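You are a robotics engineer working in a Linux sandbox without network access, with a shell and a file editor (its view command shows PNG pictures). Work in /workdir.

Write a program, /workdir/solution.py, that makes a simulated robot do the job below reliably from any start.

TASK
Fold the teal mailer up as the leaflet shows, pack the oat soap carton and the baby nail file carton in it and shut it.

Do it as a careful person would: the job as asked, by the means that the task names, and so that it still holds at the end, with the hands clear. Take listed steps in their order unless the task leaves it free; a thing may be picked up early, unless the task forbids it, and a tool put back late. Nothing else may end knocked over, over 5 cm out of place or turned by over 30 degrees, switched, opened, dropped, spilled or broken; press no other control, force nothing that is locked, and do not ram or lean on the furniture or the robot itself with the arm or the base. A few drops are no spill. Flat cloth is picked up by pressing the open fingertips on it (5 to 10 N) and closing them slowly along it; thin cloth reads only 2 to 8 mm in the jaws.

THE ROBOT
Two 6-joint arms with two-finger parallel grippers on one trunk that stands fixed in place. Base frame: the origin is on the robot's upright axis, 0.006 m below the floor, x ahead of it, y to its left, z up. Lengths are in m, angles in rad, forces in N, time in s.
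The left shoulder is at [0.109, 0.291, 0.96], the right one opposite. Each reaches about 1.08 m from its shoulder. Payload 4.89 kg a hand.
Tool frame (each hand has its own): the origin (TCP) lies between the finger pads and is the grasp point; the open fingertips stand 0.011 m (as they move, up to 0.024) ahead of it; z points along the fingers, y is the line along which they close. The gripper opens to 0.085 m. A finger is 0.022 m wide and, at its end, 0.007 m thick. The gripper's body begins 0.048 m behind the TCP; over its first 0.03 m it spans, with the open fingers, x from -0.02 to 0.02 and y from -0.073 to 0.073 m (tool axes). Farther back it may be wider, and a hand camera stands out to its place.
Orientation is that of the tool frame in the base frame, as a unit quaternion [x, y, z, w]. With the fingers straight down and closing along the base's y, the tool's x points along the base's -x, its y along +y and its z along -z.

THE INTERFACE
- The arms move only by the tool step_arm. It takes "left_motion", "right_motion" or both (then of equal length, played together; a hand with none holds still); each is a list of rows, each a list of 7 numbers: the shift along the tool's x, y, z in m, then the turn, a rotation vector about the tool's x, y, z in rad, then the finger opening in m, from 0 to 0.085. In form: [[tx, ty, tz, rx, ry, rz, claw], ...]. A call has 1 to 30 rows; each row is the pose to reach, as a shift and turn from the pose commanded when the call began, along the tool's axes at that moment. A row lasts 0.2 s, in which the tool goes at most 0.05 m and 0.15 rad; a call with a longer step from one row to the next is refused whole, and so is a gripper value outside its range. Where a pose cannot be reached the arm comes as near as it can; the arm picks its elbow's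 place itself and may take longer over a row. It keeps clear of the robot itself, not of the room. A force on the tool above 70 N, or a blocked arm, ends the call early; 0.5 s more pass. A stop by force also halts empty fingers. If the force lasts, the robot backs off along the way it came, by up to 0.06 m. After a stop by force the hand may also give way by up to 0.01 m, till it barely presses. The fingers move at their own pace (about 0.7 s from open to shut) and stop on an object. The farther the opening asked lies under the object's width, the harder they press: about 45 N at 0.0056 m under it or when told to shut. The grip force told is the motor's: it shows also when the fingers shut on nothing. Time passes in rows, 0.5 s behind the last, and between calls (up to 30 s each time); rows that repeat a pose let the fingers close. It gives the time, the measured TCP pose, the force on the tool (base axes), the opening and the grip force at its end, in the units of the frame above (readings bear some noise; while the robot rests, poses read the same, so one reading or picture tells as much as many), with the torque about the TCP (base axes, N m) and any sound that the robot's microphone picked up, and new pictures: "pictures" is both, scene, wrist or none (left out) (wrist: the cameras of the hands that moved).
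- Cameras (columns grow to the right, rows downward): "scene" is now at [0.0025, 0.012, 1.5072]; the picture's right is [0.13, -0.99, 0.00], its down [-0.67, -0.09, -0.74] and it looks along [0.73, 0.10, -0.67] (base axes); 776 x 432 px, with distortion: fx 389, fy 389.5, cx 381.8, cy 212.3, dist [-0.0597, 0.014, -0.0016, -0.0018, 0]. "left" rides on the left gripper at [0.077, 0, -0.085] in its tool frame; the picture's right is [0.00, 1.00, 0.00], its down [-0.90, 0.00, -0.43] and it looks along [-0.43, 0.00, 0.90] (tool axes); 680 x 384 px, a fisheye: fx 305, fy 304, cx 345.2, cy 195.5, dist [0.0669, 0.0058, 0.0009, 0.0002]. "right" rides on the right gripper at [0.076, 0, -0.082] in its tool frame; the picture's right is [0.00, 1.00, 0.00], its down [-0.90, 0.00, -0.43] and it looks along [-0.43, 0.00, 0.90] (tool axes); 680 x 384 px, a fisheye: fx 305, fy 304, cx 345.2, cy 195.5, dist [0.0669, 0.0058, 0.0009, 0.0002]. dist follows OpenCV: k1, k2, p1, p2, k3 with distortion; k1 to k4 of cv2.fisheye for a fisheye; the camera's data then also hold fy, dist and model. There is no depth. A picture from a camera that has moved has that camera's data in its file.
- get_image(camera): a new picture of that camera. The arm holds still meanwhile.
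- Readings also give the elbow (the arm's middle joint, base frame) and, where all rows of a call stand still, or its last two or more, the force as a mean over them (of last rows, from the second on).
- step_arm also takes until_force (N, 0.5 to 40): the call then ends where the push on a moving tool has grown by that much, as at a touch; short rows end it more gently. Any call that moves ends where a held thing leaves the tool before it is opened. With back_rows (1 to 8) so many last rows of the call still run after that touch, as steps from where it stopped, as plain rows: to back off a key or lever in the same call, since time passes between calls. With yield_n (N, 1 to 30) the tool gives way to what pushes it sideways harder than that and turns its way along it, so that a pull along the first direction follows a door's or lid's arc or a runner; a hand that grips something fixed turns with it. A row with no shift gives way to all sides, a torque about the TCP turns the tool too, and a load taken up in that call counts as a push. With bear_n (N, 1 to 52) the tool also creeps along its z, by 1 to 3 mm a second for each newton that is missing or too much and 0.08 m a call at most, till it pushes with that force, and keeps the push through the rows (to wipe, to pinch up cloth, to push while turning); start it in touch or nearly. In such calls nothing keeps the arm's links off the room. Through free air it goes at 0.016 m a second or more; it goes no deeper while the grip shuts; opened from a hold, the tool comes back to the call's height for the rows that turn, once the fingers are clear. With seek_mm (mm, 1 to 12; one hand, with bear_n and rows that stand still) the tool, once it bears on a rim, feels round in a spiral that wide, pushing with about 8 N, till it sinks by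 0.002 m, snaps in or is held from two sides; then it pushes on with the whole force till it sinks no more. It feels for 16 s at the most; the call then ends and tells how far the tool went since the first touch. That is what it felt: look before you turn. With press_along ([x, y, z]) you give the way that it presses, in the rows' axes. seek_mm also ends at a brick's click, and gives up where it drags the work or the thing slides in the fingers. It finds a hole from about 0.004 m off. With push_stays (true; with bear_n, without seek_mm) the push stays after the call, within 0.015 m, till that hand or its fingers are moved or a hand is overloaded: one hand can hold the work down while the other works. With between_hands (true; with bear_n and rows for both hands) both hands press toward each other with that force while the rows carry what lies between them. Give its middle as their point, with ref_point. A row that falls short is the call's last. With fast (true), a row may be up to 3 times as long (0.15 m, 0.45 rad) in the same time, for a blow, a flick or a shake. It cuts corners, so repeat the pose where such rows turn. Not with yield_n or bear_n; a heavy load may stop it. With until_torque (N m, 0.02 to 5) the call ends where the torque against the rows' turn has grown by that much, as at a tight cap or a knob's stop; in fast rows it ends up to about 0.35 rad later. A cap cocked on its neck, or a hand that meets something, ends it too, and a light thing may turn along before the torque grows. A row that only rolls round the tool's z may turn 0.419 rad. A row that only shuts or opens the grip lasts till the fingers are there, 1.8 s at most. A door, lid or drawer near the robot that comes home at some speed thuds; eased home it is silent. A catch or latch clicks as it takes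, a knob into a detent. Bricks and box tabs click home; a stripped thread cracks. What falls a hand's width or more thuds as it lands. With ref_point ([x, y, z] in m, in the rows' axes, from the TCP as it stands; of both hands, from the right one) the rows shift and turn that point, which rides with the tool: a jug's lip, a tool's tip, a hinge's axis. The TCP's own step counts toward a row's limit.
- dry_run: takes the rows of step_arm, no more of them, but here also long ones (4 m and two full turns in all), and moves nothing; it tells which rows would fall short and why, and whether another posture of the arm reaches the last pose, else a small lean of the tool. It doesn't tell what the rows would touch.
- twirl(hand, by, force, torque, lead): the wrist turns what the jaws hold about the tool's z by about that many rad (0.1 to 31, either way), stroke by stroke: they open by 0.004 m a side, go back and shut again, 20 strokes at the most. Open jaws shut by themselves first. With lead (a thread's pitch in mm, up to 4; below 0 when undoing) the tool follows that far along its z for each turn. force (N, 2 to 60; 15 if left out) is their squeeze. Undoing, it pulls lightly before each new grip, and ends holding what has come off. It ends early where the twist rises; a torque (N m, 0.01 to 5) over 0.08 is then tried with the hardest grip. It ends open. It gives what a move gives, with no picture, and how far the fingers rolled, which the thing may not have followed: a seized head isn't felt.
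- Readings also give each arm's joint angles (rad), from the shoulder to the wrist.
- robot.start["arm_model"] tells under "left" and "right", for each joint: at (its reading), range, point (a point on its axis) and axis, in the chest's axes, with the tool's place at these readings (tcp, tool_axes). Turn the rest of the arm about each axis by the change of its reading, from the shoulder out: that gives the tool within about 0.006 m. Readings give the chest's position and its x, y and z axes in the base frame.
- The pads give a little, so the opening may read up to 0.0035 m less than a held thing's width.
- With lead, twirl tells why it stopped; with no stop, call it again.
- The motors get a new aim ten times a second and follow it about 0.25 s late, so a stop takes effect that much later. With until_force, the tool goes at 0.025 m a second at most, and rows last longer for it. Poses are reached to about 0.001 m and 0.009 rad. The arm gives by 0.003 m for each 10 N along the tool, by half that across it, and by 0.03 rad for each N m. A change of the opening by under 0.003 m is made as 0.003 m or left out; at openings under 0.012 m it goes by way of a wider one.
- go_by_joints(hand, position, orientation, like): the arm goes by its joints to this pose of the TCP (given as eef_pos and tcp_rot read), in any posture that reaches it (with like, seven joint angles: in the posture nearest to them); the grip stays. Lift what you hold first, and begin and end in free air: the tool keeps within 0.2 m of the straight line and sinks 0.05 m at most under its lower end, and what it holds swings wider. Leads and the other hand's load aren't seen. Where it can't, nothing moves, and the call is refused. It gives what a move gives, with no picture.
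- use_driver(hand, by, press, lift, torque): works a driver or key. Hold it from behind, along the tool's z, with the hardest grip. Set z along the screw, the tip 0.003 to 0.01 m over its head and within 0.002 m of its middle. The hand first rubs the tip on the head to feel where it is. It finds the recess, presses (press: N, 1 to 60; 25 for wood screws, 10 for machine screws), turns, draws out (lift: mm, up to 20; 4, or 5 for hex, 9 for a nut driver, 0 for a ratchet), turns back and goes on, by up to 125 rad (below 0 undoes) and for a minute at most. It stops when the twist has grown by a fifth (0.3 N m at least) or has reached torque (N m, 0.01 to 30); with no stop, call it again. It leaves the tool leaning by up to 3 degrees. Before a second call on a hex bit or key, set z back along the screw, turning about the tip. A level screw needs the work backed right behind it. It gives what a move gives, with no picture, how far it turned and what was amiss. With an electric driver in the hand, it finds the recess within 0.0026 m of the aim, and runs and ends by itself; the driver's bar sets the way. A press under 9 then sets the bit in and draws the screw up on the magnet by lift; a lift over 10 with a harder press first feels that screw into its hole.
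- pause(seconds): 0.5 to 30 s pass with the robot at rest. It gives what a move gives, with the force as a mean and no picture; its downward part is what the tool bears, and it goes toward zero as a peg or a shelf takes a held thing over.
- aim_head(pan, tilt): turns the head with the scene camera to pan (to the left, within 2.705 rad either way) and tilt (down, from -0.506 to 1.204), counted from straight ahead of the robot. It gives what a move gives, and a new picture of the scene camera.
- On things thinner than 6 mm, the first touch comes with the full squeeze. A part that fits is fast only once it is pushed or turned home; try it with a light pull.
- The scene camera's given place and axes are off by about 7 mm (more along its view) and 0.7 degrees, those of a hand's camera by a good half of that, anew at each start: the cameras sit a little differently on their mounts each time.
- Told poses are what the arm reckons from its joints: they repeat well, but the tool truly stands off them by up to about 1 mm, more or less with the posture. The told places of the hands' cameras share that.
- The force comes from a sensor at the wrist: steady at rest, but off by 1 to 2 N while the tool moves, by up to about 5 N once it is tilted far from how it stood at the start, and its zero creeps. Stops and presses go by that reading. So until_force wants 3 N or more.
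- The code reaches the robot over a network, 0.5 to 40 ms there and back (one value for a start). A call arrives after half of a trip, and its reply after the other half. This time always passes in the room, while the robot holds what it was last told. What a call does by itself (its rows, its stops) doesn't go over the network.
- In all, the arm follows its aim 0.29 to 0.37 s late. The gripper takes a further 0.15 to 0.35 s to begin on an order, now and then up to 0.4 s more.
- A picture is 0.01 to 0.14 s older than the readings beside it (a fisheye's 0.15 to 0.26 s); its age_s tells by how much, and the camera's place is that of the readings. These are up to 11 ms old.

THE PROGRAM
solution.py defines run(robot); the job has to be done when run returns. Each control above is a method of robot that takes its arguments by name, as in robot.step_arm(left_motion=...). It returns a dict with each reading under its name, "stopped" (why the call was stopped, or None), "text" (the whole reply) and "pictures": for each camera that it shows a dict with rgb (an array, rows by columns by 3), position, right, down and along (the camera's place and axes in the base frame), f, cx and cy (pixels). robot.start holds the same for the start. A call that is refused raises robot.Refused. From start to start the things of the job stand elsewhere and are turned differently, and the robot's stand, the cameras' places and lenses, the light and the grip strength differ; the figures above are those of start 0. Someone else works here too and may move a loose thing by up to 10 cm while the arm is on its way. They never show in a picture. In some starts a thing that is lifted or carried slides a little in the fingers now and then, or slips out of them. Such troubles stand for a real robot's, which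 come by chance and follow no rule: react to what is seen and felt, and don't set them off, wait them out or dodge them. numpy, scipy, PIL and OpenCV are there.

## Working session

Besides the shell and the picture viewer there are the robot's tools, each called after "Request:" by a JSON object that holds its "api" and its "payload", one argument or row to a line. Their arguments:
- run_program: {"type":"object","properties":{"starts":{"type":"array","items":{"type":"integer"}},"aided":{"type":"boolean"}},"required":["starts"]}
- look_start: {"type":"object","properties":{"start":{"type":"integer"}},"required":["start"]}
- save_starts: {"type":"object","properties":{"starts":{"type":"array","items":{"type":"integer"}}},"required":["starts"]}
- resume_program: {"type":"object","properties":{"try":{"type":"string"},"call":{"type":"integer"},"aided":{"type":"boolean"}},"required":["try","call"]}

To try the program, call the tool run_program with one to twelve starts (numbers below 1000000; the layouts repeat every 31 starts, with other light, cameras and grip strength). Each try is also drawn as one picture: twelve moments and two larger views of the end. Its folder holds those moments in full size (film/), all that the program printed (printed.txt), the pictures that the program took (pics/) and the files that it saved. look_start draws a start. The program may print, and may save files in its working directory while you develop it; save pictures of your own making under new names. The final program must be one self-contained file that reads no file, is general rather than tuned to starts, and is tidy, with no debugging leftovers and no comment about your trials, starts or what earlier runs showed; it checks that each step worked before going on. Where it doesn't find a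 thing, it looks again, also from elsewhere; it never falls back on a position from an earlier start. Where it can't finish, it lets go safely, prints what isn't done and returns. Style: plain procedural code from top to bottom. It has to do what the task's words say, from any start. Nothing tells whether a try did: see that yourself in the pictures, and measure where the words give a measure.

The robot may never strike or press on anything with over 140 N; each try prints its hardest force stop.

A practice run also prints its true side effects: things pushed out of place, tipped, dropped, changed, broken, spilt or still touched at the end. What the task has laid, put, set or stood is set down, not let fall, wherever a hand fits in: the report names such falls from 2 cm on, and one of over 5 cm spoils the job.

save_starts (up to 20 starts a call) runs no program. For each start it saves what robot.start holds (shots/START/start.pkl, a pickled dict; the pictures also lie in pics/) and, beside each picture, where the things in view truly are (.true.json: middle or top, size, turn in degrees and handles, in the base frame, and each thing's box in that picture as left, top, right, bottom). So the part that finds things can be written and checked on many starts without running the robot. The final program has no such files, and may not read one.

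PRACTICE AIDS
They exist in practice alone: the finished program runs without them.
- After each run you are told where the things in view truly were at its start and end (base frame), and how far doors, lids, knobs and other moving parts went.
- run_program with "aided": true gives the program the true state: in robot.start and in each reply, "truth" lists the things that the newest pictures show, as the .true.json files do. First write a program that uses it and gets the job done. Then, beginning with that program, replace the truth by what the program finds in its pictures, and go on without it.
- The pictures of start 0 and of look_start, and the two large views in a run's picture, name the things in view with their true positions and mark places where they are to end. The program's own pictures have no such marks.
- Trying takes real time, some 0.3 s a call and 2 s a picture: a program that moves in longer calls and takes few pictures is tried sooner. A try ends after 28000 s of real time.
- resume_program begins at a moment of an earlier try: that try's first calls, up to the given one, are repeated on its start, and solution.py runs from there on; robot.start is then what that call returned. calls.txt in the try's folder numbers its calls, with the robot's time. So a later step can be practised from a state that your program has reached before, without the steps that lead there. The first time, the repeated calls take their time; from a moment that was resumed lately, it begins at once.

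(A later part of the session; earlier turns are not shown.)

```bash
cd /workdir && ls . src dev && cat build.sh && cat solution.py && cat dev/wrap.py && cat src/10_model.py src/20_camera.py
```

```text
.:
a.png
build.sh
dev
geo.py
last.sh
m0.png
m1.png
mont.py
pics
runs
shots
solution.py
src
start0
t1.py
t2.py
tab.py
top.py
top2.py

dev:
__pycache__
cam.py
kin.py
lib.py
main.py
off.py
steps.py
survey.pkl
wrap.py

src:
10_model.py
20_camera.py
30_fit.py
40_motion.py
50_place.py
cd /workdir; cat src/[0-9]*.py > dev/main.py
import sys; sys.path.insert(0,'/workdir/dev')
from wrap import *
from main import *
def extra():
    log({k:round(known[k],2) for k in known if k not in HINGES+['edge','tray']})
    c=to_mailer([*known['tray'].mean(0),known['z']]); b=to_mailer(shoulder(RIGHT))-c; az=np.degrees(np.arctan2(b[0],-b[1]))
    for a,z in ((az,170),(az+50,120)):
        travel({RIGHT:[pose(c+turn('z',a).apply([0,-40,z]),turn('z',az)*turn('x',12)*turn('z',a-az)*DOWN,84)]}); take_views(RIGHT)
def run(robot):
    play(robot,[('place',lambda:measure_blank(lay_blank_ready())),('extra',extra)])
"""dev wrapper: logs every call against the truth, stores views, checkpoints between stages"""
import sys,pickle,re,time,os,traceback; sys.path.insert(0,'/workdir/dev')
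import numpy as np, cv2, main as m
from main import arm, known
np.set_printoptions(precision=1,suppress=True,linewidth=200)
def log(*a):
    with open('log.txt','a') as f: print(re.sub(r'\[ +','[',re.sub(' +',' ',' '.join(map(str,a)))),file=f)
def key(n):
    n=n.replace('teal mailer ','').replace('wall top','top').replace(' wall','').replace('lid wing','wing').replace(' flap','')
    return n
def ab(k): return ''.join(w[0] for w in k.split()) if ' ' in k else k
class Proxy:
    def __init__(s,robot): s.r=robot; s.start=robot.start; s.Refused=robot.Refused; s.n=0; s.T={}; s.seen={}; s.note(robot.start); s.lastM=None
    def note(s,r):
        s.new=[t for t in (r.get('truth') or []) if isinstance(t,dict)]
        s.T.update({t['name']:t for t in s.new})
    def changes(s):
        o=[]
        for t in s.new:
            if 'now' in t and abs(t['now']-s.seen.get(t['name'],0))>=2: s.seen[t['name']]=t['now']; o.append(f"{ab(key(t['name']))}={t['now']:.0f}")
            if t['name']=='teal mailer' and 'x' in known:
                e=np.r_[m.to_mailer(np.array(t['centre'])*1000)-[0,0,1.5],(t['yaw']-known['yaw']+180)%360-180,t['tilt']]
                if s.lastM is None or abs(e-s.lastM).max()>.7: s.lastM=e; o.append(f'M{e}')
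        return ' '.join(o)
    def step_arm(s,**k):
        hands=[h for h in ('left','right') if h+'_motion' in k]
        r=s.r.step_arm(**k,**({'pictures':DEBUG[0]} if DEBUG[0] else {})); s.n+=1; s.note(r); arm.now=r
        f=sys._getframe(1)
        while f.f_code.co_name in ('move','move_hands','travel','touch_down'): f=f.f_back
        ex=[re.sub(r'; the commanded.*|approached as far as the arm can','',l)[:170] for l in r['text'].split('\n') if (l.split(':')[0] not in r or l.startswith('stopped') or 'hear' in l) and 'as much as was asked' not in l and not l.startswith('pic')]
        log(s.n,f"{f.f_code.co_name}:{f.f_lineno}",*[f"{h[0]}{m.where(h)} F{m.force(h)} g{r[h+'_finger_gap']*1000:.1f}" for h in hands if 'x' in known],'STOP' if r['stopped'] else '',*ex,s.changes())
        return r
    def get_image(s,camera):
        r=s.r.get_image(camera=camera); s.n+=1; s.note(r); p=r['pictures'][camera]
        pickle.dump(dict(camera=camera,pic=dict(p,rgb=cv2.imencode('.png',p['rgb'])[1]),now={k:v for k,v in arm.now.items() if k!='pictures'},truth=s.new,known=dict(known),model=arm.model),open(f'v{s.n:03d}.pkl','wb'))
        c=s.changes()
        if c: log(s.n,'see',c)
        return r
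    def __getattr__(s,name):
        def f(**k): s.n+=1; log(s.n,name,k if name!='dry_run' else ''); return getattr(s.r,name)(**k)
        return f
DEBUG=[None]
def play(robot,stages,resume=None):
    px=Proxy(robot); t0=time.time()
    if resume:
        px.n,k,arm.aim,arm.model,st=pickle.load(open(f'/workdir/runs/{resume[0]}/s{resume[1]:03d}.pkl','rb')); known.clear(); known.update(k); arm.robot=px; px.start=st; arm.now={**st,**robot.start}
    else: m.begin(px)
    if hasattr(m,'track') and not hasattr(m,'track0'):
        m.track0=m.track
        def track(*a,**k):
            q=m.track0(*a,**k); px=arm.robot; px.lastM=None; T={key(n):t['now'] for n,t in px.T.items() if 'now' in t}; px.new=[t for t in px.T.values() if t['name']=='teal mailer']
            log(px.n,'TRACK',q and round(q,2),px.changes(),*[f"{ab(h)} {known[h]:.0f}/{T.get(h,np.nan):.0f}" for h in m.HINGES if abs(known[h]-T.get(h,0))>4]); return q
        m.track=track
    for name,f in stages:
        pickle.dump((px.n,dict(known),arm.aim,arm.model,{k:v for k,v in {**px.start,**arm.now}.items() if k!='pictures'}),open(f's{px.n:03d}.pkl','wb'))
        log(f'== {name} @{px.n} t={arm.now["time_s"]:.0f} real={time.time()-t0:.0f}')
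        try: f()
        except Exception as e:
            log('FAILED',name,repr(e) if isinstance(e,m.Trouble) else traceback.format_exc()[-900:]); m.take_views('scene','left','right'); return
    pickle.dump((px.n,dict(known),arm.aim,arm.model,{k:v for k,v in {**px.start,**arm.now}.items() if k!='pictures'}),open(f's{px.n:03d}.pkl','wb'))
    log(f'== END @{px.n} t={arm.now["time_s"]:.0f} real={time.time()-t0:.0f}')
"""Folds the teal mailer, packs the two cartons in it and shuts it.

Lengths are in mm and angles in degrees. The mailer's frame has its origin on the table under the
middle of the mailer's floor, X to the right, Y toward the lid and Z up. A side is -1 (left) or 1 (right).
"""
import re
from types import SimpleNamespace

import cv2
import numpy as np
from scipy import ndimage
from scipy.spatial.transform import Rotation

LEFT, RIGHT = 'left', 'right'
HAND = {-1: LEFT, 1: RIGHT}
SIDE = {LEFT: -1, RIGHT: 1}
UP = np.array([0., 0., 1.])
CARD = 3.0
HINGES = ['front', 'back', 'lid', 'tuck'] + [f'{hand} {part}' for hand in (LEFT, RIGHT) for part in (
    'front ear', 'back ear', 'outer', 'top', 'inner', 'wing')]

# The link to the robot, its newest readings and the poses that its hands were last sent to.
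arm = SimpleNamespace(robot=None, model=None, now={}, aim={}, heard='')
# All that the cameras measure: the mailer's place, size and hinge angles, and how the cameras sit.
known = {}


class Trouble(Exception):
    """A step of the job did not work."""


def sind(a):
    return np.sin(np.radians(a))


def cosd(a):
    return np.cos(np.radians(a))


def unit(v):
    v = np.asarray(v, float)
    return v / np.linalg.norm(v, axis=-1, keepdims=True)


def turn(axis, angle):
    return Rotation.from_rotvec(np.eye(3)['xyz'.index(axis)] * np.radians(angle))


def to_room(points, state=known):
    return turn('z', state['yaw']).apply(points) + [state['x'], state['y'], state['z']]


def to_mailer(points, state=known):
    return turn('z', -state['yaw']).apply(np.subtract(points, [state['x'], state['y'], state['z']]))


# ---------------------------------------------------------------- the mailer's shape

def pattern(state):
    """The flat blank as {panel: (parent, point on the hinge, hinge axis, convex outline)}.

    'wide' and 'deep' are half the floor's width and depth, 'high' is the height of the walls."""
    w, d, h = state['wide'], state['deep'], state['high']
    lid, tuck, top, inner = d + h, 3 * d + h - 3.1, w + h, w + h + 6.8

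    def across_x(half):
        return half + [(-x, y) for x, y in half[::-1]]

    def across_y(half):
        return half + [(x, -y) for x, y in half[::-1]]

    ear = [(w - 3.3 + x, d + y) for x, y in ((0, 3), (48, 3), (52, 7.5), (52, h - 18), (28, h - 4.5), (0, h - 3))]
    wing = [(w - 11.6 + x, lid + y * d / 56.5) for x, y in (
        (0, 1.5), (20.3, 8.5), (36.3, 21.5), (48.3, 37.5), (54.8, 53.5), (54.8, 83.5), (0, 103))]
    flap = [(w - x, tuck + y) for x, y in ((17.3, 0), (21.3, h - 16.4), (25, h - 10), (31, h - 7.4))]
    panels = {
        'floor': (None, (0, 0), (1, 0), across_x([(w, -d), (w, d)])),
        'front': ('floor', (0, -d), (-1, 0), across_x([(w - 3, -d), (w - 3, .5 - lid)])),
        'back': ('floor', (0, d), (1, 0), across_x([(w - 3, d), (w - 3, lid)])),
        'lid': ('back', (0, lid), (1, 0), across_x([(w - 11, lid), (w - 11, tuck)])),
        'tuck': ('lid', (0, tuck), (1, 0), across_x(flap))}
    for s, hand in HAND.items():
        for part, parent, x, outline in (
                ('front ear', 'front', w - 3.3, [(x, -y) for x, y in ear]),
                ('back ear', 'back', w - 3.3, ear),
                ('outer', 'floor', w, across_y([(w, d + 1), (top, d + 1)])),
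                ('top', f'{hand} outer', top, across_y([(top, d - 3), (inner, d - 3)])),
                ('inner', f'{hand} top', inner, across_y([(inner, d - 3.3), (inner + h - 1.6, d - 6)])),
                ('wing', 'lid', w - 11.6, wing)):
            panels[f'{hand} {part}'] = (parent, (s * x, 0), (0, -s), [(s * x, y) for x, y in outline])
    return panels


def folded(state):
    """The panels as they stand in the room: a list of (axes, origin, anticlockwise outline)."""
    frames = {None: (turn('z', state['yaw']).as_matrix(), to_room(UP * CARD / 2, state))}
    panels = []
    for name, (parent, point, axis, outline) in pattern(state).items():
        axes, origin = frames[parent]
        turned = axes @ cv2.Rodrigues(np.radians(state.get(name, 0)) * np.array([*axis, 0.]))[0]
        frames[name] = turned, origin + (axes - turned) @ [*point, 0]
        outline = np.array(outline, float)
        panels.append((*frames[name], outline if cv2.contourArea(np.float32(outline), True) > 0 else outline[::-1]))
    return panels


def cast(panels, eye, ways):
    """For each ray: the panel whose teal face it meets first (-1 for a cut edge or none), and how far off."""
    face, nearest = np.full(len(ways), -1), np.full(len(ways), np.inf)
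    for index, (axes, origin, outline) in enumerate(panels):
        sides = np.roll(outline, -1, 0) - outline
        normals = np.r_[[UP, -UP], np.c_[sides[:, 1], -sides[:, 0], 0 * sides[:, 0]]]
        room = np.r_[CARD / 2, CARD / 2, (normals[2:, :2] * outline).sum(1)] - normals @ axes.T @ (eye - origin)
        rate = normals @ axes.T @ ways.T + 1e-12
        depth = room[:, None] / rate
        entry = np.where(rate < 0, depth, -np.inf)
        enters, leaves = entry.max(0), np.where(rate > 0, depth, np.inf).min(0)
        hit = (enters > 0) & (enters < leaves) & (enters < nearest)
        nearest[hit] = enters[hit]
        face[hit] = np.where(entry[:, hit].argmax(0) < 2, index, -1)
    return face, nearest


# ---------------------------------------------------------------- cameras

def mount_keys(camera):
    return [f'{camera} mount {i}' for i in range(6)]


def camera_pose(view, state=known):
    """A camera's place and axes (rows: right, down, along), corrected for how it sits on its mount."""
    error = np.array([state.get(key, 0.) for key in mount_keys(view['camera'])])
    axes = np.array([view['right'], view['down'], view['along']])
    return 1000 * np.array(view['position']) + error[:3] @ axes, cv2.Rodrigues(np.radians(error[3:]))[0] @ axes


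def project(view, points, state=known):
    eye, axes = camera_pose(view, state)
    x, y, z = np.moveaxis((points - eye) @ axes.T, -1, 0)
    k = view['dist']
    if view['model'] == 'fisheye':
        r = np.hypot(x, y) + 1e-9
        angle = np.arctan2(r, z)
        x, y = np.array([x, y]) * angle * np.polyval([*k[3::-1], 1], angle ** 2) / r
    else:
        x, y = np.clip(np.array([x, y]) / np.maximum(z, 1), -3, 3)
        r = x * x + y * y
        gain = np.polyval([k[4], k[1], k[0], 1], r)
        x, y = (x * gain + 2 * k[2] * x * y + k[3] * (r + 2 * x * x),
                y * gain + 2 * k[3] * x * y + k[2] * (r + 2 * y * y))
    return np.stack([x * view['f'] + view['cx'], y * view['fy'] + view['cy']], -1)


def camera_rays(view, pixels):
    """The ways in which these pixels look, in the camera's axes."""
    lens = np.array([[view['f'], 0, view['cx']], [0, view['fy'], view['cy']], [0, 0, 1.]])
    undistort = cv2.fisheye.undistortPoints if view['model'] == 'fisheye' else cv2.undistortPoints
    flat = undistort(np.array(pixels, float).reshape(-1, 1, 2), lens, np.array(view['dist'], float))[:, 0]
    return unit(np.c_[flat, np.ones(len(flat))])


def in_picture(view, pixels, border=0):
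    return ((pixels >= border) & (pixels <= np.array(view['rgb'].shape[1::-1]) - 1 - border)).all(-1)


def sample(image, pixels):
    return ndimage.map_coordinates(image, [pixels[..., 1], pixels[..., 0]], order=1, mode='nearest')


def robot_balls(camera):
    """Balls (x, y, z, radius) that cover the parts of the robot which this camera may see."""
    balls = []
    for hand in (LEFT, RIGHT):
        tcp, tool, gap = measured(hand)
        end = finger_end(gap)
        parts = [(0, s * y, z, r) for s in (-1, 1) for y, z, r in (
            (gap / 2 + 4, end - 7, 14), (gap / 2 + 4, end - 20, 14), (gap / 2 + 8, end - 34, 16),
            (gap / 2 + 20, end - 48, 19), (gap / 4 + 10, end - 60, 22), (gap / 4 + 42, end - 68, 19), (58, -68, 19))]
        if camera != hand:
            parts += [(0, 0, z, 48) for z in (-80, -120, -160, -200)] + [(50, 0, -105, 35), (85, 0, -100, 40)]
        balls += [[*tcp + tool.apply(part[:3]), part[3]] for part in parts]
        joints = [*wrist_points(hand, tcp, tool), 1000 * np.array(arm.now[f'{hand}_elbow'])]
        joints += [point + 1.3 * (joints[1] - joints[2]) for point in (joints[3], shoulder(hand))]
        balls += [[*point, 68] for a, b in zip(joints, joints[1:]) for point in np.linspace(a, b, 7)]
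    return np.array(balls)


def unhidden(view, eye, ways, depth):
    """Which rays get this far without meeting the robot."""
    centres, radii = view['balls'][:, :3] - eye, view['balls'][:, 3]
    along = ways @ centres.T
    meets = ((centres ** 2).sum(1) - along ** 2 < radii ** 2) & (along > 0) & (along - radii < depth[:, None])
    return ~meets.any(1)


def make_view(camera, picture):
    """A picture together with how teal its pixels are and a coarse grid of its rays."""
    red, green, blue = np.moveaxis(np.float32(picture['rgb']), -1, 0)
    teal = (green + blue) / 2 - red
    red, green, blue = (cv2.GaussianBlur(channel, (0, 0), 1) for channel in (red, green, blue))
    mask = (np.minimum(green, blue) > 1.15 * red + 5) & (blue < 1.55 * green + 5) & (green < 1.55 * blue + 5)
    view = dict(picture, camera=camera, teal=teal, mask=np.float32(mask), balls=robot_balls(camera))
    step = 4 if camera == 'scene' else 7
    pixels = np.mgrid[3:mask.shape[1]:step, 3:mask.shape[0]:step].reshape(2, -1).T
    return dict(view, rays=camera_rays(view, pixels), ray_teal=mask[pixels[:, 1], pixels[:, 0]])
```

```bash
cd /workdir && cat src/30_fit.py src/40_motion.py
```

```text
# ---------------------------------------------------------------- finding the mailer in pictures

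def agreement(views, state):
    """How many rays show teal where this state has the mailer, and how many should but don't."""
    panels, shown, missing = folded(state), 0, 0
    for view in views:
        eye, axes = camera_pose(view, state)
        ways = view['rays'] @ axes
        near = np.linalg.norm(np.cross(ways, to_room([0, 50, 50], state) - eye), axis=1) < 270
        face, depth = cast(panels, eye, ways[near])
        hit = face >= 0
        teal = view['ray_teal'][near][hit][unhidden(view, eye, ways[near][hit], depth[hit])]
        shown, missing = shown + teal.sum(), missing + (~teal).sum()
    return shown, missing


def score(views, **changes):
    return np.subtract(*agreement(views, {**known, **changes}))


def search(views, steps, halvings=3):
    """Steps the named measures, in ever smaller steps, for as long as more of the teal gets covered."""
    best = score(views)
    for scale in .5 ** np.arange(halvings):
        before = None
        while before != best:
            before = best
            for key, step in steps.items():
                for value in known[key] + np.array([1, -1]) * step * scale:
                    found = score(views, **{key: value})
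                    if found > best + 1:
                        best, known[key] = found, value
                        break


def on_panels(panels, owners, spots):
    axes, origins = (np.array([panel[i] for panel in panels])[owners] for i in (0, 1))
    return np.einsum('nij,nj->ni', axes, spots) + origins


def edge_matches(view, panels, span):
    """Pairs spots on the rims of the teal faces with the place, within span pixels, where the teal ends."""
    eye, camera = camera_pose(view)
    rim = []
    for index, (axes, origin, outline) in enumerate(panels):
        facing = np.sign(axes[:, 2] @ (eye - origin))
        for a, b in zip(outline, np.roll(outline, -1, 0)):
            count, way = int(np.linalg.norm(b - a) / 4), unit(b - a) * facing
            rim += [(index, *a + (b - a) * (i + 1) / (count + 1), facing * CARD / 2, *way, 0) for i in range(count)]
    rim = np.array(rim)
    owners, spots = rim[:, 0].astype(int), rim[:, 1:4]
    points = on_panels(panels, owners, spots)
    pixels = project(view, points)
    normals = unit(project(view, on_panels(panels, owners, spots + rim[:, 4:])) - pixels + 1e-9) @ [[0, 1], [-1, 0]]
    keep = in_picture(view, pixels, span + 4) & (unit(points - eye) @ camera[2] > .4)
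    keep &= unhidden(view, eye, unit(points - eye), np.linalg.norm(points - eye, axis=1))
    if keep.any():
        inside, outside = (cast(panels, eye, camera_rays(view, (pixels + k * normals)[keep]) @ camera)[0]
                           for k in (-3, 2))
        keep[keep] = (inside == owners[keep]) & (outside < 0)
    owners, spots, pixels, normals = owners[keep], spots[keep], pixels[keep], normals[keep]
    offsets = np.arange(-span - 2, span + 2.1, .25)
    line = pixels[:, None] + offsets[:, None] * normals[:, None]
    teal = ndimage.gaussian_filter1d(sample(view['teal'], line), 2.5, axis=1)
    ends = (np.roll(sample(view['mask'], line), 8, 1) > .5) & (np.roll(teal, -8, 1) < .5 * np.roll(teal, 8, 1))
    drop = (np.roll(teal, 1, 1) - np.roll(teal, -1, 1)) * ends * (abs(offsets) <= span)
    peaks = drop * (drop >= np.roll(drop, 1, 1)) * (drop >= np.roll(drop, -1, 1)) / (1 + (offsets / span) ** 2)
    found = peaks.max(1) > 1
    seen = pixels + offsets[peaks.argmax(1), None] * normals
    return owners[found], spots[found], seen[found], normals[found], len(found)


def refine(views, spreads, spans=(14, 9, 5, 3, 3)):
    """Fits the named measures, each known to about its spread, to the edges. Gives the share of edges that fit."""
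    keys, spread = list(spreads), np.array(list(spreads.values()))
    prior = np.array([known.setdefault(key, 0.) for key in keys])
    for span in spans:
        matches = [edge_matches(view, folded(known), span) for view in views]

        def misses(state):
            panels = folded(state)
            return np.concatenate([((project(view, on_panels(panels, owners, spots), state) - seen) * normals).sum(1)
                                   for view, (owners, spots, seen, normals, _) in zip(views, matches)])

        miss, values = misses(known), np.array([known[key] for key in keys])
        slopes = np.array([(misses({**known, key: known[key] + .01}) - miss) / .01 for key in keys]).T
        change = np.zeros(len(keys))
        for width in np.geomspace(span, max(.7, span / 5), 5):
            weighted = slopes.T / (1 + ((miss + slopes @ change) / width) ** 2) ** 2 / 4
            change = -np.linalg.solve(weighted @ slopes + np.diag(spread ** -2.),
                                      weighted @ miss + (values - prior) / spread ** 2)
        known.update(zip(keys, values + change))
    return (abs(misses(known)) < 2).sum() / max(30, sum(match[4] for match in matches))


def find_blank(view):
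    """Fits the flat blank to the teal patches, largest first; a patch's size gives a first height of the table."""
    eye, axes = camera_pose(view)
    parts = [cv2.moments(np.float32(panel[3])) for panel in pattern(known).values()]
    area, moment = (sum(part[key] for part in parts) for key in ('m00', 'm01'))
    contours = cv2.findContours(np.uint8(view['mask']), cv2.RETR_EXTERNAL, cv2.CHAIN_APPROX_NONE)[0]
    for contour in sorted(contours, key=cv2.contourArea, reverse=True)[:8]:
        ways = camera_rays(view, contour) @ axes
        if cv2.contourArea(contour) < 2000 or ways[:, 2].max() > -.2:
            continue
        patch = cv2.moments(np.float32(ways[:, :2] / -ways[:, 2:]))
        middle = eye + np.sqrt(area / patch['m00'] ** 3) * np.array([patch['m10'], patch['m01'], -patch['m00']])
        guesses = [dict(zip('xyz', middle - turn('z', yaw).apply([0, moment / area, 0])), yaw=yaw)
                   for yaw in range(-270, 90, 15)]
        known.update(max(guesses, key=lambda guess: score([view], **guess)))
        search([view], dict(x=16, y=16, z=16, yaw=6))
        if score([view]) > 200 and refine([view], dict(x=50, y=50, z=50, yaw=10)) > .7:
            return True
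    return False


def top_view(view, x, y, z):
    """The picture's colours, as logarithms, at these places on a level plane; NaN where they can't be seen."""
    points = np.stack([x, y, np.full(x.shape, z)], -1)
    pixels = project(view, points)
    colours = np.log(8 + np.stack([sample(np.float32(view['rgb'][..., i]), pixels) for i in range(3)], -1))
    teal = sample(cv2.dilate(view['mask'], np.ones((5, 5))), pixels) > 0
    return np.where((in_picture(view, pixels) & ~teal)[..., None], colours, np.nan)


def find_table_edge(view):
    """The near edge of the table's top as (a point on it, the way into the table), or None."""
    inward, sideways = np.meshgrid(np.arange(-380., -30, 2), np.arange(-400., 401, 12), indexing='ij')
    lines = []
    for heading in np.arange(-40, 40.1, .5):
        c, s = cosd(heading), sind(heading)
        red = top_view(view, known['x'] + c * inward - s * sideways, known['y'] + s * inward + c * sideways, known['z'])[..., 0]
        rise = np.clip(np.roll(red, -2, 0) - np.roll(red, 2, 0), -.3, .3)[2:-2]
        rise = np.nansum(rise, 1) / np.maximum(np.isfinite(rise).sum(1), 20)
        lines.append(((np.maximum(rise, 0) ** 3).sum(), heading, red))
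    _, heading, red = max(lines, key=lambda line: line[0])
    level = np.exp(np.ma.median(np.ma.masked_invalid(red), axis=1).filled(0))
    rise = np.gradient(level)
    foot = np.argmax(ndimage.uniform_filter1d(rise, 15)[8:-8]) + 8
    peaks = [i for i in range(foot - 7, min(foot + 14, len(rise) - 1))
             if rise[i - 1] <= rise[i] >= rise[i + 1] and rise[i] > .3 * rise[foot - 7:foot + 8].max()]
    if not peaks:
        return None
    way = np.array([cosd(heading), sind(heading)])
    return np.array([known['x'], known['y']]) + way * inward[peaks[-1], 0], way


def find_tray(view, edge):
    """The corners of the white tray, an oblong that is bluer than the wood all round it, or None."""
    x, y = np.meshgrid(np.arange(350., 1300, 4), np.arange(-900., 900, 4), indexing='ij')
    colours = top_view(view, x, y, known['z'] + 5)
    blue = colours[..., 2] - colours[..., :2].mean(-1)
    inward = (x - edge[0][0]) * edge[1][0] + (y - edge[0][1]) * edge[1][1]
    wood = (inward > 0) & (np.hypot(x - known['x'], y - known['y']) < 400)
    light = colours[..., 2] > np.nanmedian(colours[..., 2][wood]) - .3
    blue = np.float32(np.where(light & (inward > 0), np.clip(blue - np.nanmedian(blue[wood]), -.05, .3), 0))
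    i, j = 4 * np.mgrid[-40:41, -40:41]
    trays = []
    for angle in range(0, 180, 5):
        u, v = i * cosd(angle) + j * sind(angle), j * cosd(angle) - i * sind(angle)
        steps = []
        for out, along, half in ((u - 105, v, 70), (-u - 105, v, 70), (v - 70, u, 105), (-v - 70, u, 105)):
            inner, outer = ((abs(out + offset) < 9) & (abs(along) < half) for offset in (12, -15))
            steps.append(cv2.filter2D(blue, -1, inner / inner.sum() - outer / outer.sum()))
        contrast = (np.min(steps, 0) * np.mean(np.maximum(steps, 0), 0)) * (inward > 60) * (inward < 520)
        best = np.unravel_index(contrast.argmax(), x.shape)
        trays.append((contrast[best], (x[best], y[best]), angle))
    contrast, middle, angle = max(trays)
    return cv2.boxPoints((middle, (215, 145), angle)) if contrast > .04 ** 2 else None


# ---------------------------------------------------------------- moving the hands

def pointing(z, x):
    """The tool's orientation with its fingers along z and its camera toward x."""
    z = unit(z)
    x = unit(x - z * np.dot(x, z))
    return Rotation.from_matrix(np.c_[x, np.cross(z, x), z])


DOWN = pointing(-UP, [0, -1, 0])


def finger_end(gap):
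    """How far the finger ends stand ahead of the TCP."""
    return 24 - .935 * (57.2 - np.sqrt(57.2 ** 2 - (gap / 2 - 5.1) ** 2))


def measured(hand):
    return (1000 * np.array(arm.now[f'{hand}_eef_pos']), Rotation.from_quat(arm.now[f'{hand}_tcp_rot']),
            float(np.clip(1000 * arm.now[f'{hand}_finger_gap'], 0, 85)))


def shoulder(hand):
    return 1000 * (np.array(arm.now['chest position']) + arm.model[hand]['point'][0])


def wrist_points(hand, tcp, tool):
    """Where the three joints of the wrist are for this pose of the tool, from the hand inward."""
    along = tool.apply(UP)
    outer = tcp - 242 * along
    x, y, _ = outer - shoulder(hand)
    heading = np.arctan2(y, x) - SIDE[hand] * np.arcsin(min(1, 127 / np.hypot(x, y)))
    across = np.array([-np.sin(heading), np.cos(heading), 0])
    middle = outer - 100 * unit(np.cross(along, across))
    return outer, middle, middle - SIDE[hand] * 127 * across


def spare_reach(hand, target):
    """How much farther the arm could stretch at this pose."""
    return 817 - np.linalg.norm(wrist_points(hand, *target[:2])[2] - shoulder(hand))


def pose(point, tool, gap=0, at=(0, 0, 0), state=known):
    """The target that puts a spot on the hand (at, from between the finger ends) on a point of the mailer's frame."""
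    tool = turn('z', state['yaw']) * tool
    return to_room(point, state) - tool.apply(at + UP * finger_end(gap)), tool, gap


def shifted(hand, by, gap=None):
    tcp, tool, old_gap = arm.aim[hand]
    return tcp + turn('z', known['yaw']).apply(by), tool, old_gap if gap is None else gap


def where(hand, at=(0, 0, 0)):
    tcp, tool, gap = measured(hand)
    return to_mailer(tcp + tool.apply(at + UP * finger_end(gap)))


def force(hand):
    return turn('z', -known['yaw']).apply(arm.now.get(f'{hand}_mean force', arm.now[f'{hand}_force']))


def between(a, b, share):
    """A target on the way from a to b; the finger ends go straight."""
    tool = a[1] * Rotation.from_rotvec((a[1].inv() * b[1]).as_rotvec() * share)
    start, end = (target[0] + target[1].apply(24 * UP) for target in (a, b))
    return start + (end - start) * share - tool.apply(24 * UP), tool, b[2]


def rows_through(stops, step):
    """Cuts the way through the stops, each {hand: target}, into rows of at most step."""
    rows, last = [], arm.aim
    for stop in stops:
        count = max(max(np.linalg.norm(target[0] - last[hand][0]) / step, (last[hand][1].inv() * target[1]).magnitude() / .14)
                    for hand, target in stop.items())
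        rows += [{hand: between(last[hand], target, share) for hand, target in stop.items()}
                 for share in np.linspace(0, 1, int(count) + 2)[1:]]
        last = stop
    return rows


def move_hands(paths, step=42, wait=0, carrying=False, **options):
    """Takes the hands through their lists of targets, then rests for wait rows. Gives why it stopped, or None."""
    stops = [{hand: path[min(i, len(path) - 1)] for hand, path in paths.items()}
             for i in range(max(map(len, paths.values())) + wait)]
    for _ in range(12):
        stops = rows_through(stops, step)
        motions = {f'{hand}_motion': [] for hand in paths}
        for row in stops[:30]:
            for hand, (tcp, tool, gap) in row.items():
                back = arm.aim[hand][1].inv()
                motions[f'{hand}_motion'].append(
                    np.r_[back.apply(tcp - arm.aim[hand][0]) / 1000, (back * tool).as_rotvec(), gap / 1000].tolist())
        arm.now = arm.robot.step_arm(**motions, **options)
        text, stopped = arm.now['text'], arm.now['stopped']
        arm.heard += ' '.join(re.findall('heard:.*', text))
        row = re.search(r'stopped in row (\d+)', text)
        done = min(int(row[1]) if row else 30, len(stops))
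        for hand, target in stops[done - 1].items():
            strayed = stopped or 'bear_n' in options or f'{hand} hand out of reach' in text
            arm.aim[hand] = (*measured(hand)[:2], target[2]) if strayed else target
        # Card that merely springs off a finger is told as a held thing leaving it.
        if stopped and (carrying or 'left the tool' not in text):
            return text
        stops = stops[max(0, done - 2) if stopped else done:]
        if not stops:
            return None
    return arm.now['text']


def move(hand, *targets, **options):
    stopped = move_hands({hand: targets}, **options)
    if stopped and 'until_force' not in options and not options.get('carrying'):
        raise Trouble(f'the {hand} hand was stopped on its way')
    return stopped


def travel(paths):
    """Moves through free air, lets the hands come to rest and takes up any drift of their aim."""
    if move_hands(paths, wait=2):
        raise Trouble('a hand was stopped on its way')
    for hand in paths:
        drift = np.linalg.norm(measured(hand)[0] - arm.aim[hand][0])
        arm.aim[hand] = (*between(arm.aim[hand], measured(hand), 1 if drift > 2.5 else .4)[:2], arm.aim[hand][2])


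def touch_down(paths, push=4):
    if not move_hands(paths, step=5, until_force=push):
        raise Trouble('the fingers felt nothing under them')


def hold_down(hand, spot, tool, gap, push):
    """Presses the mailer's floor on the table with spread finger ends, and keeps pressing."""
    travel({hand: [pose([*spot, 110], tool, gap), pose([*spot, 18], tool, gap)]})
    touch_down({hand: [pose([*spot, -8], tool, gap)]})
    down = arm.aim[hand][1].inv().apply(-UP).tolist()
    move(hand, arm.aim[hand], wait=7, bear_n=push, push_stays=True, press_along=down)
    if force(hand)[2] < push / 2:
        raise Trouble(f'the {hand} hand does not bear on the mailer')


def rest_pose(hand):
    """Beside the mailer, with all of it in the hand camera's view."""
    return pose([SIDE[hand] * 200, -80, 180], turn('z', SIDE[hand] * 15) * turn('y', SIDE[hand] * 30) * DOWN, 84)


def withdraw(*hands):
    """Lifts the hands straight off their work and takes them to their rest poses."""
    for hand in hands:
        if where(hand)[2] < 100:
            travel({hand: [shifted(hand, UP * (45 - min(25, where(hand)[2])))]})
    travel({hand: [shifted(hand, UP * max(0, 120 - where(hand)[2])), rest_pose(hand)] for hand in hands})


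def take_views(*cameras):
    return [make_view(camera, arm.robot.get_image(camera=camera)['pictures'][camera]) for camera in cameras]
```

```bash
cd /workdir && cat src/50_place.py
```

```text
# ---------------------------------------------------------------- laying the blank ready

def begin(robot):
    arm.robot, arm.now, arm.model = robot, robot.start, robot.start['arm_model']
    arm.aim = {hand: measured(hand) for hand in (LEFT, RIGHT)}
    known.clear()
    known.update(dict.fromkeys(HINGES, 0.), wide=93.3, deep=56.5, high=63.)


def survey():
    """With the arms out of the way, finds the blank, the table's near edge and the tray."""
    height = max(arm.robot.start[f'{hand}_eef_pos'][2] for hand in (LEFT, RIGHT)) * 1000
    travel({hand: [(np.array([450, s * 560, height]), turn('z', -90) * DOWN, 84)] for s, hand in HAND.items()})
    pan, tilt = arm.now['head pan, tilt']
    for more_pan, more_tilt in ((0, 0), (-.3, .1), (.3, .1), (-.7, 0), (.7, 0), (0, -.2)):
        if more_pan or more_tilt:
            arm.robot.aim_head(pan=pan + more_pan, tilt=min(1.2, tilt + more_tilt))
        view, = take_views('scene')
        if find_blank(view):
            known['edge'] = find_table_edge(view)
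            known['tray'] = find_tray(view, known['edge']) if known['edge'] else None
            if known['tray'] is not None:
                return view
    raise Trouble('the flat mailer, the table edge and the tray were not all found')


def tray_clearance(outline, state):
    return -max(cv2.pointPolygonTest(known['tray'], point[:2].tolist(), True) for point in to_room(outline, state))


def along_edge(sideways, inward, skew=0):
    """A place for the mailer: so far to the left of where it is, so far in from the table's edge, and square to it."""
    point, way = known['edge']
    here = np.array([known['x'], known['y']])
    x, y = here + way * (inward - (here - point) @ way) + sideways * np.array([-way[1], way[0]])
    return dict(x=x, y=y, z=known['z'], yaw=np.degrees(np.arctan2(way[1], way[0])) - 90 + skew)


def best_place(outline, work, inwards):
    """The nearest place, clear of the tray, where the hands reach these (hand, point, tool) of the work to come."""
    places = []
    for sideways in range(-220, 201, 10):
        for inward in inwards:
            for skew in (-8, -4, 0, 4, 8):
                place = along_edge(sideways, inward, skew)
                spare = min(spare_reach(hand, pose(point, tool, state=place)) for hand, point, tool in work)
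                places.append((min(spare, 90) - abs(sideways) / 10 - abs(skew) + inward / 5, place))
    for _, place in sorted(places, key=lambda entry: -entry[0]):
        if tray_clearance(outline, place) > 15:
            return place
    raise Trouble('there is no room for the mailer beside the tray')


def places_between(*stops):
    places = []
    for a, b in zip(stops, stops[1:]):
        count = int(max(np.hypot(b['x'] - a['x'], b['y'] - a['y']) / 12, abs(b['yaw'] - a['yaw']) / 4))
        places += [{key: a[key] + (b[key] - a[key]) * share for key in ('x', 'y', 'z', 'yaw')}
                   for share in np.linspace(0, 1, count + 2)[1:]]
    return places


def lay_blank_ready():
    """Slides the blank to where both arms reach it, with its front wall standing out over the table's edge."""
    w, d, h = known['wide'], known['deep'], known['high']
    outline = [[*point, 0] for panel in pattern(known).values() for point in panel[3]]
    outline += [[w + 2 * h + 30, y, 0] for y in (-25, 0, 25)]
    work = [(LEFT, [-w - 20, 2 * d + h + 10, 50], turn('y', -4) * DOWN), (LEFT, [-20, 18, 110], DOWN),
            (RIGHT, [w, 0, 100], DOWN)]
    fingers = {hand: ([s * (w + 22), 0], turn('y', s * 20) * DOWN) for s, hand in HAND.items()}
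    view = survey()
    for _ in range(3):
        goal = best_place(outline, work, [d + 38])
        if np.hypot(goal['x'] - known['x'], goal['y'] - known['y']) < 7 and abs(goal['yaw'] - known['yaw']) < 3:
            return view
        ways = [places_between(known, goal)]
        for sideways in (0, 40, 80, 120):
            stop = along_edge(sideways, d + 45)
            ways.append(places_between(known, dict(stop, yaw=known['yaw']), dict(stop, yaw=goal['yaw']), goal))
        way = max(ways, key=lambda way: min(12, *(tray_clearance(outline, place) for place in way[len(way) // 8:])))
        travel({hand: [pose([*spot, z], tool) for z in (170, 55)] for hand, (spot, tool) in fingers.items()})
        touch_down({hand: [pose([*spot, -50], tool)] for hand, (spot, tool) in fingers.items()})
        move_hands({hand: [arm.aim[hand]] for hand in fingers}, wait=5, bear_n=14)
        move_hands({hand: [pose(where(hand), tool, state=place) for place in way]
                    for hand, (_, tool) in fingers.items()}, bear_n=14)
        travel({hand: [shifted(hand, 150 * UP)] for hand in fingers})
        view = survey()
        off = np.array([goal['x'] - known['x'], goal['y'] - known['y']])
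        if abs(off @ known['edge'][1]) < 9 and np.linalg.norm(off) < 15 and abs(goal['yaw'] - known['yaw']) < 4:
            return view
    raise Trouble('the blank did not slide to where it can be folded')


def measure_blank(scene):
    """Looks at the blank from several sides, which tells its place and size and how the cameras sit."""
    views = []
    for point, heading, lean in (((130, -20, 190), 0, 8), ((150, 70, 170), 90, 8), ((170, -40, 110), 45, 15), ((200, -80, 180), 15, 30)):
        travel({hand: [pose(np.multiply(point, [s, 1, 1]), turn('y', s * lean) * turn('z', s * heading) * DOWN, 84)]
                for s, hand in HAND.items()})
        views += take_views(LEFT, RIGHT)
    search(views[:2], dict(x=8, y=8, z=8, yaw=2))
    spreads = dict(x=30, y=30, z=30, yaw=5)
    for camera in (LEFT, RIGHT, 'scene'):
        spreads.update(zip(mount_keys(camera), (8, 8, 20, .8, .8, .8) if camera == 'scene' else (4, 4, 4, .5, .5, .5)))
    refine(views + [scene], spreads, (20, 14, 9, 5))
    if refine(views + [scene], dict(spreads, wide=3, deep=2, high=2), (5, 3, 3)) < .7:
        raise Trouble('the blank does not look as it should from near by')
    known['edge'] = find_table_edge(scene) or known['edge']
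    tray = find_tray(scene, known['edge'])
    known['tray'] = known['tray'] if tray is None else tray
```

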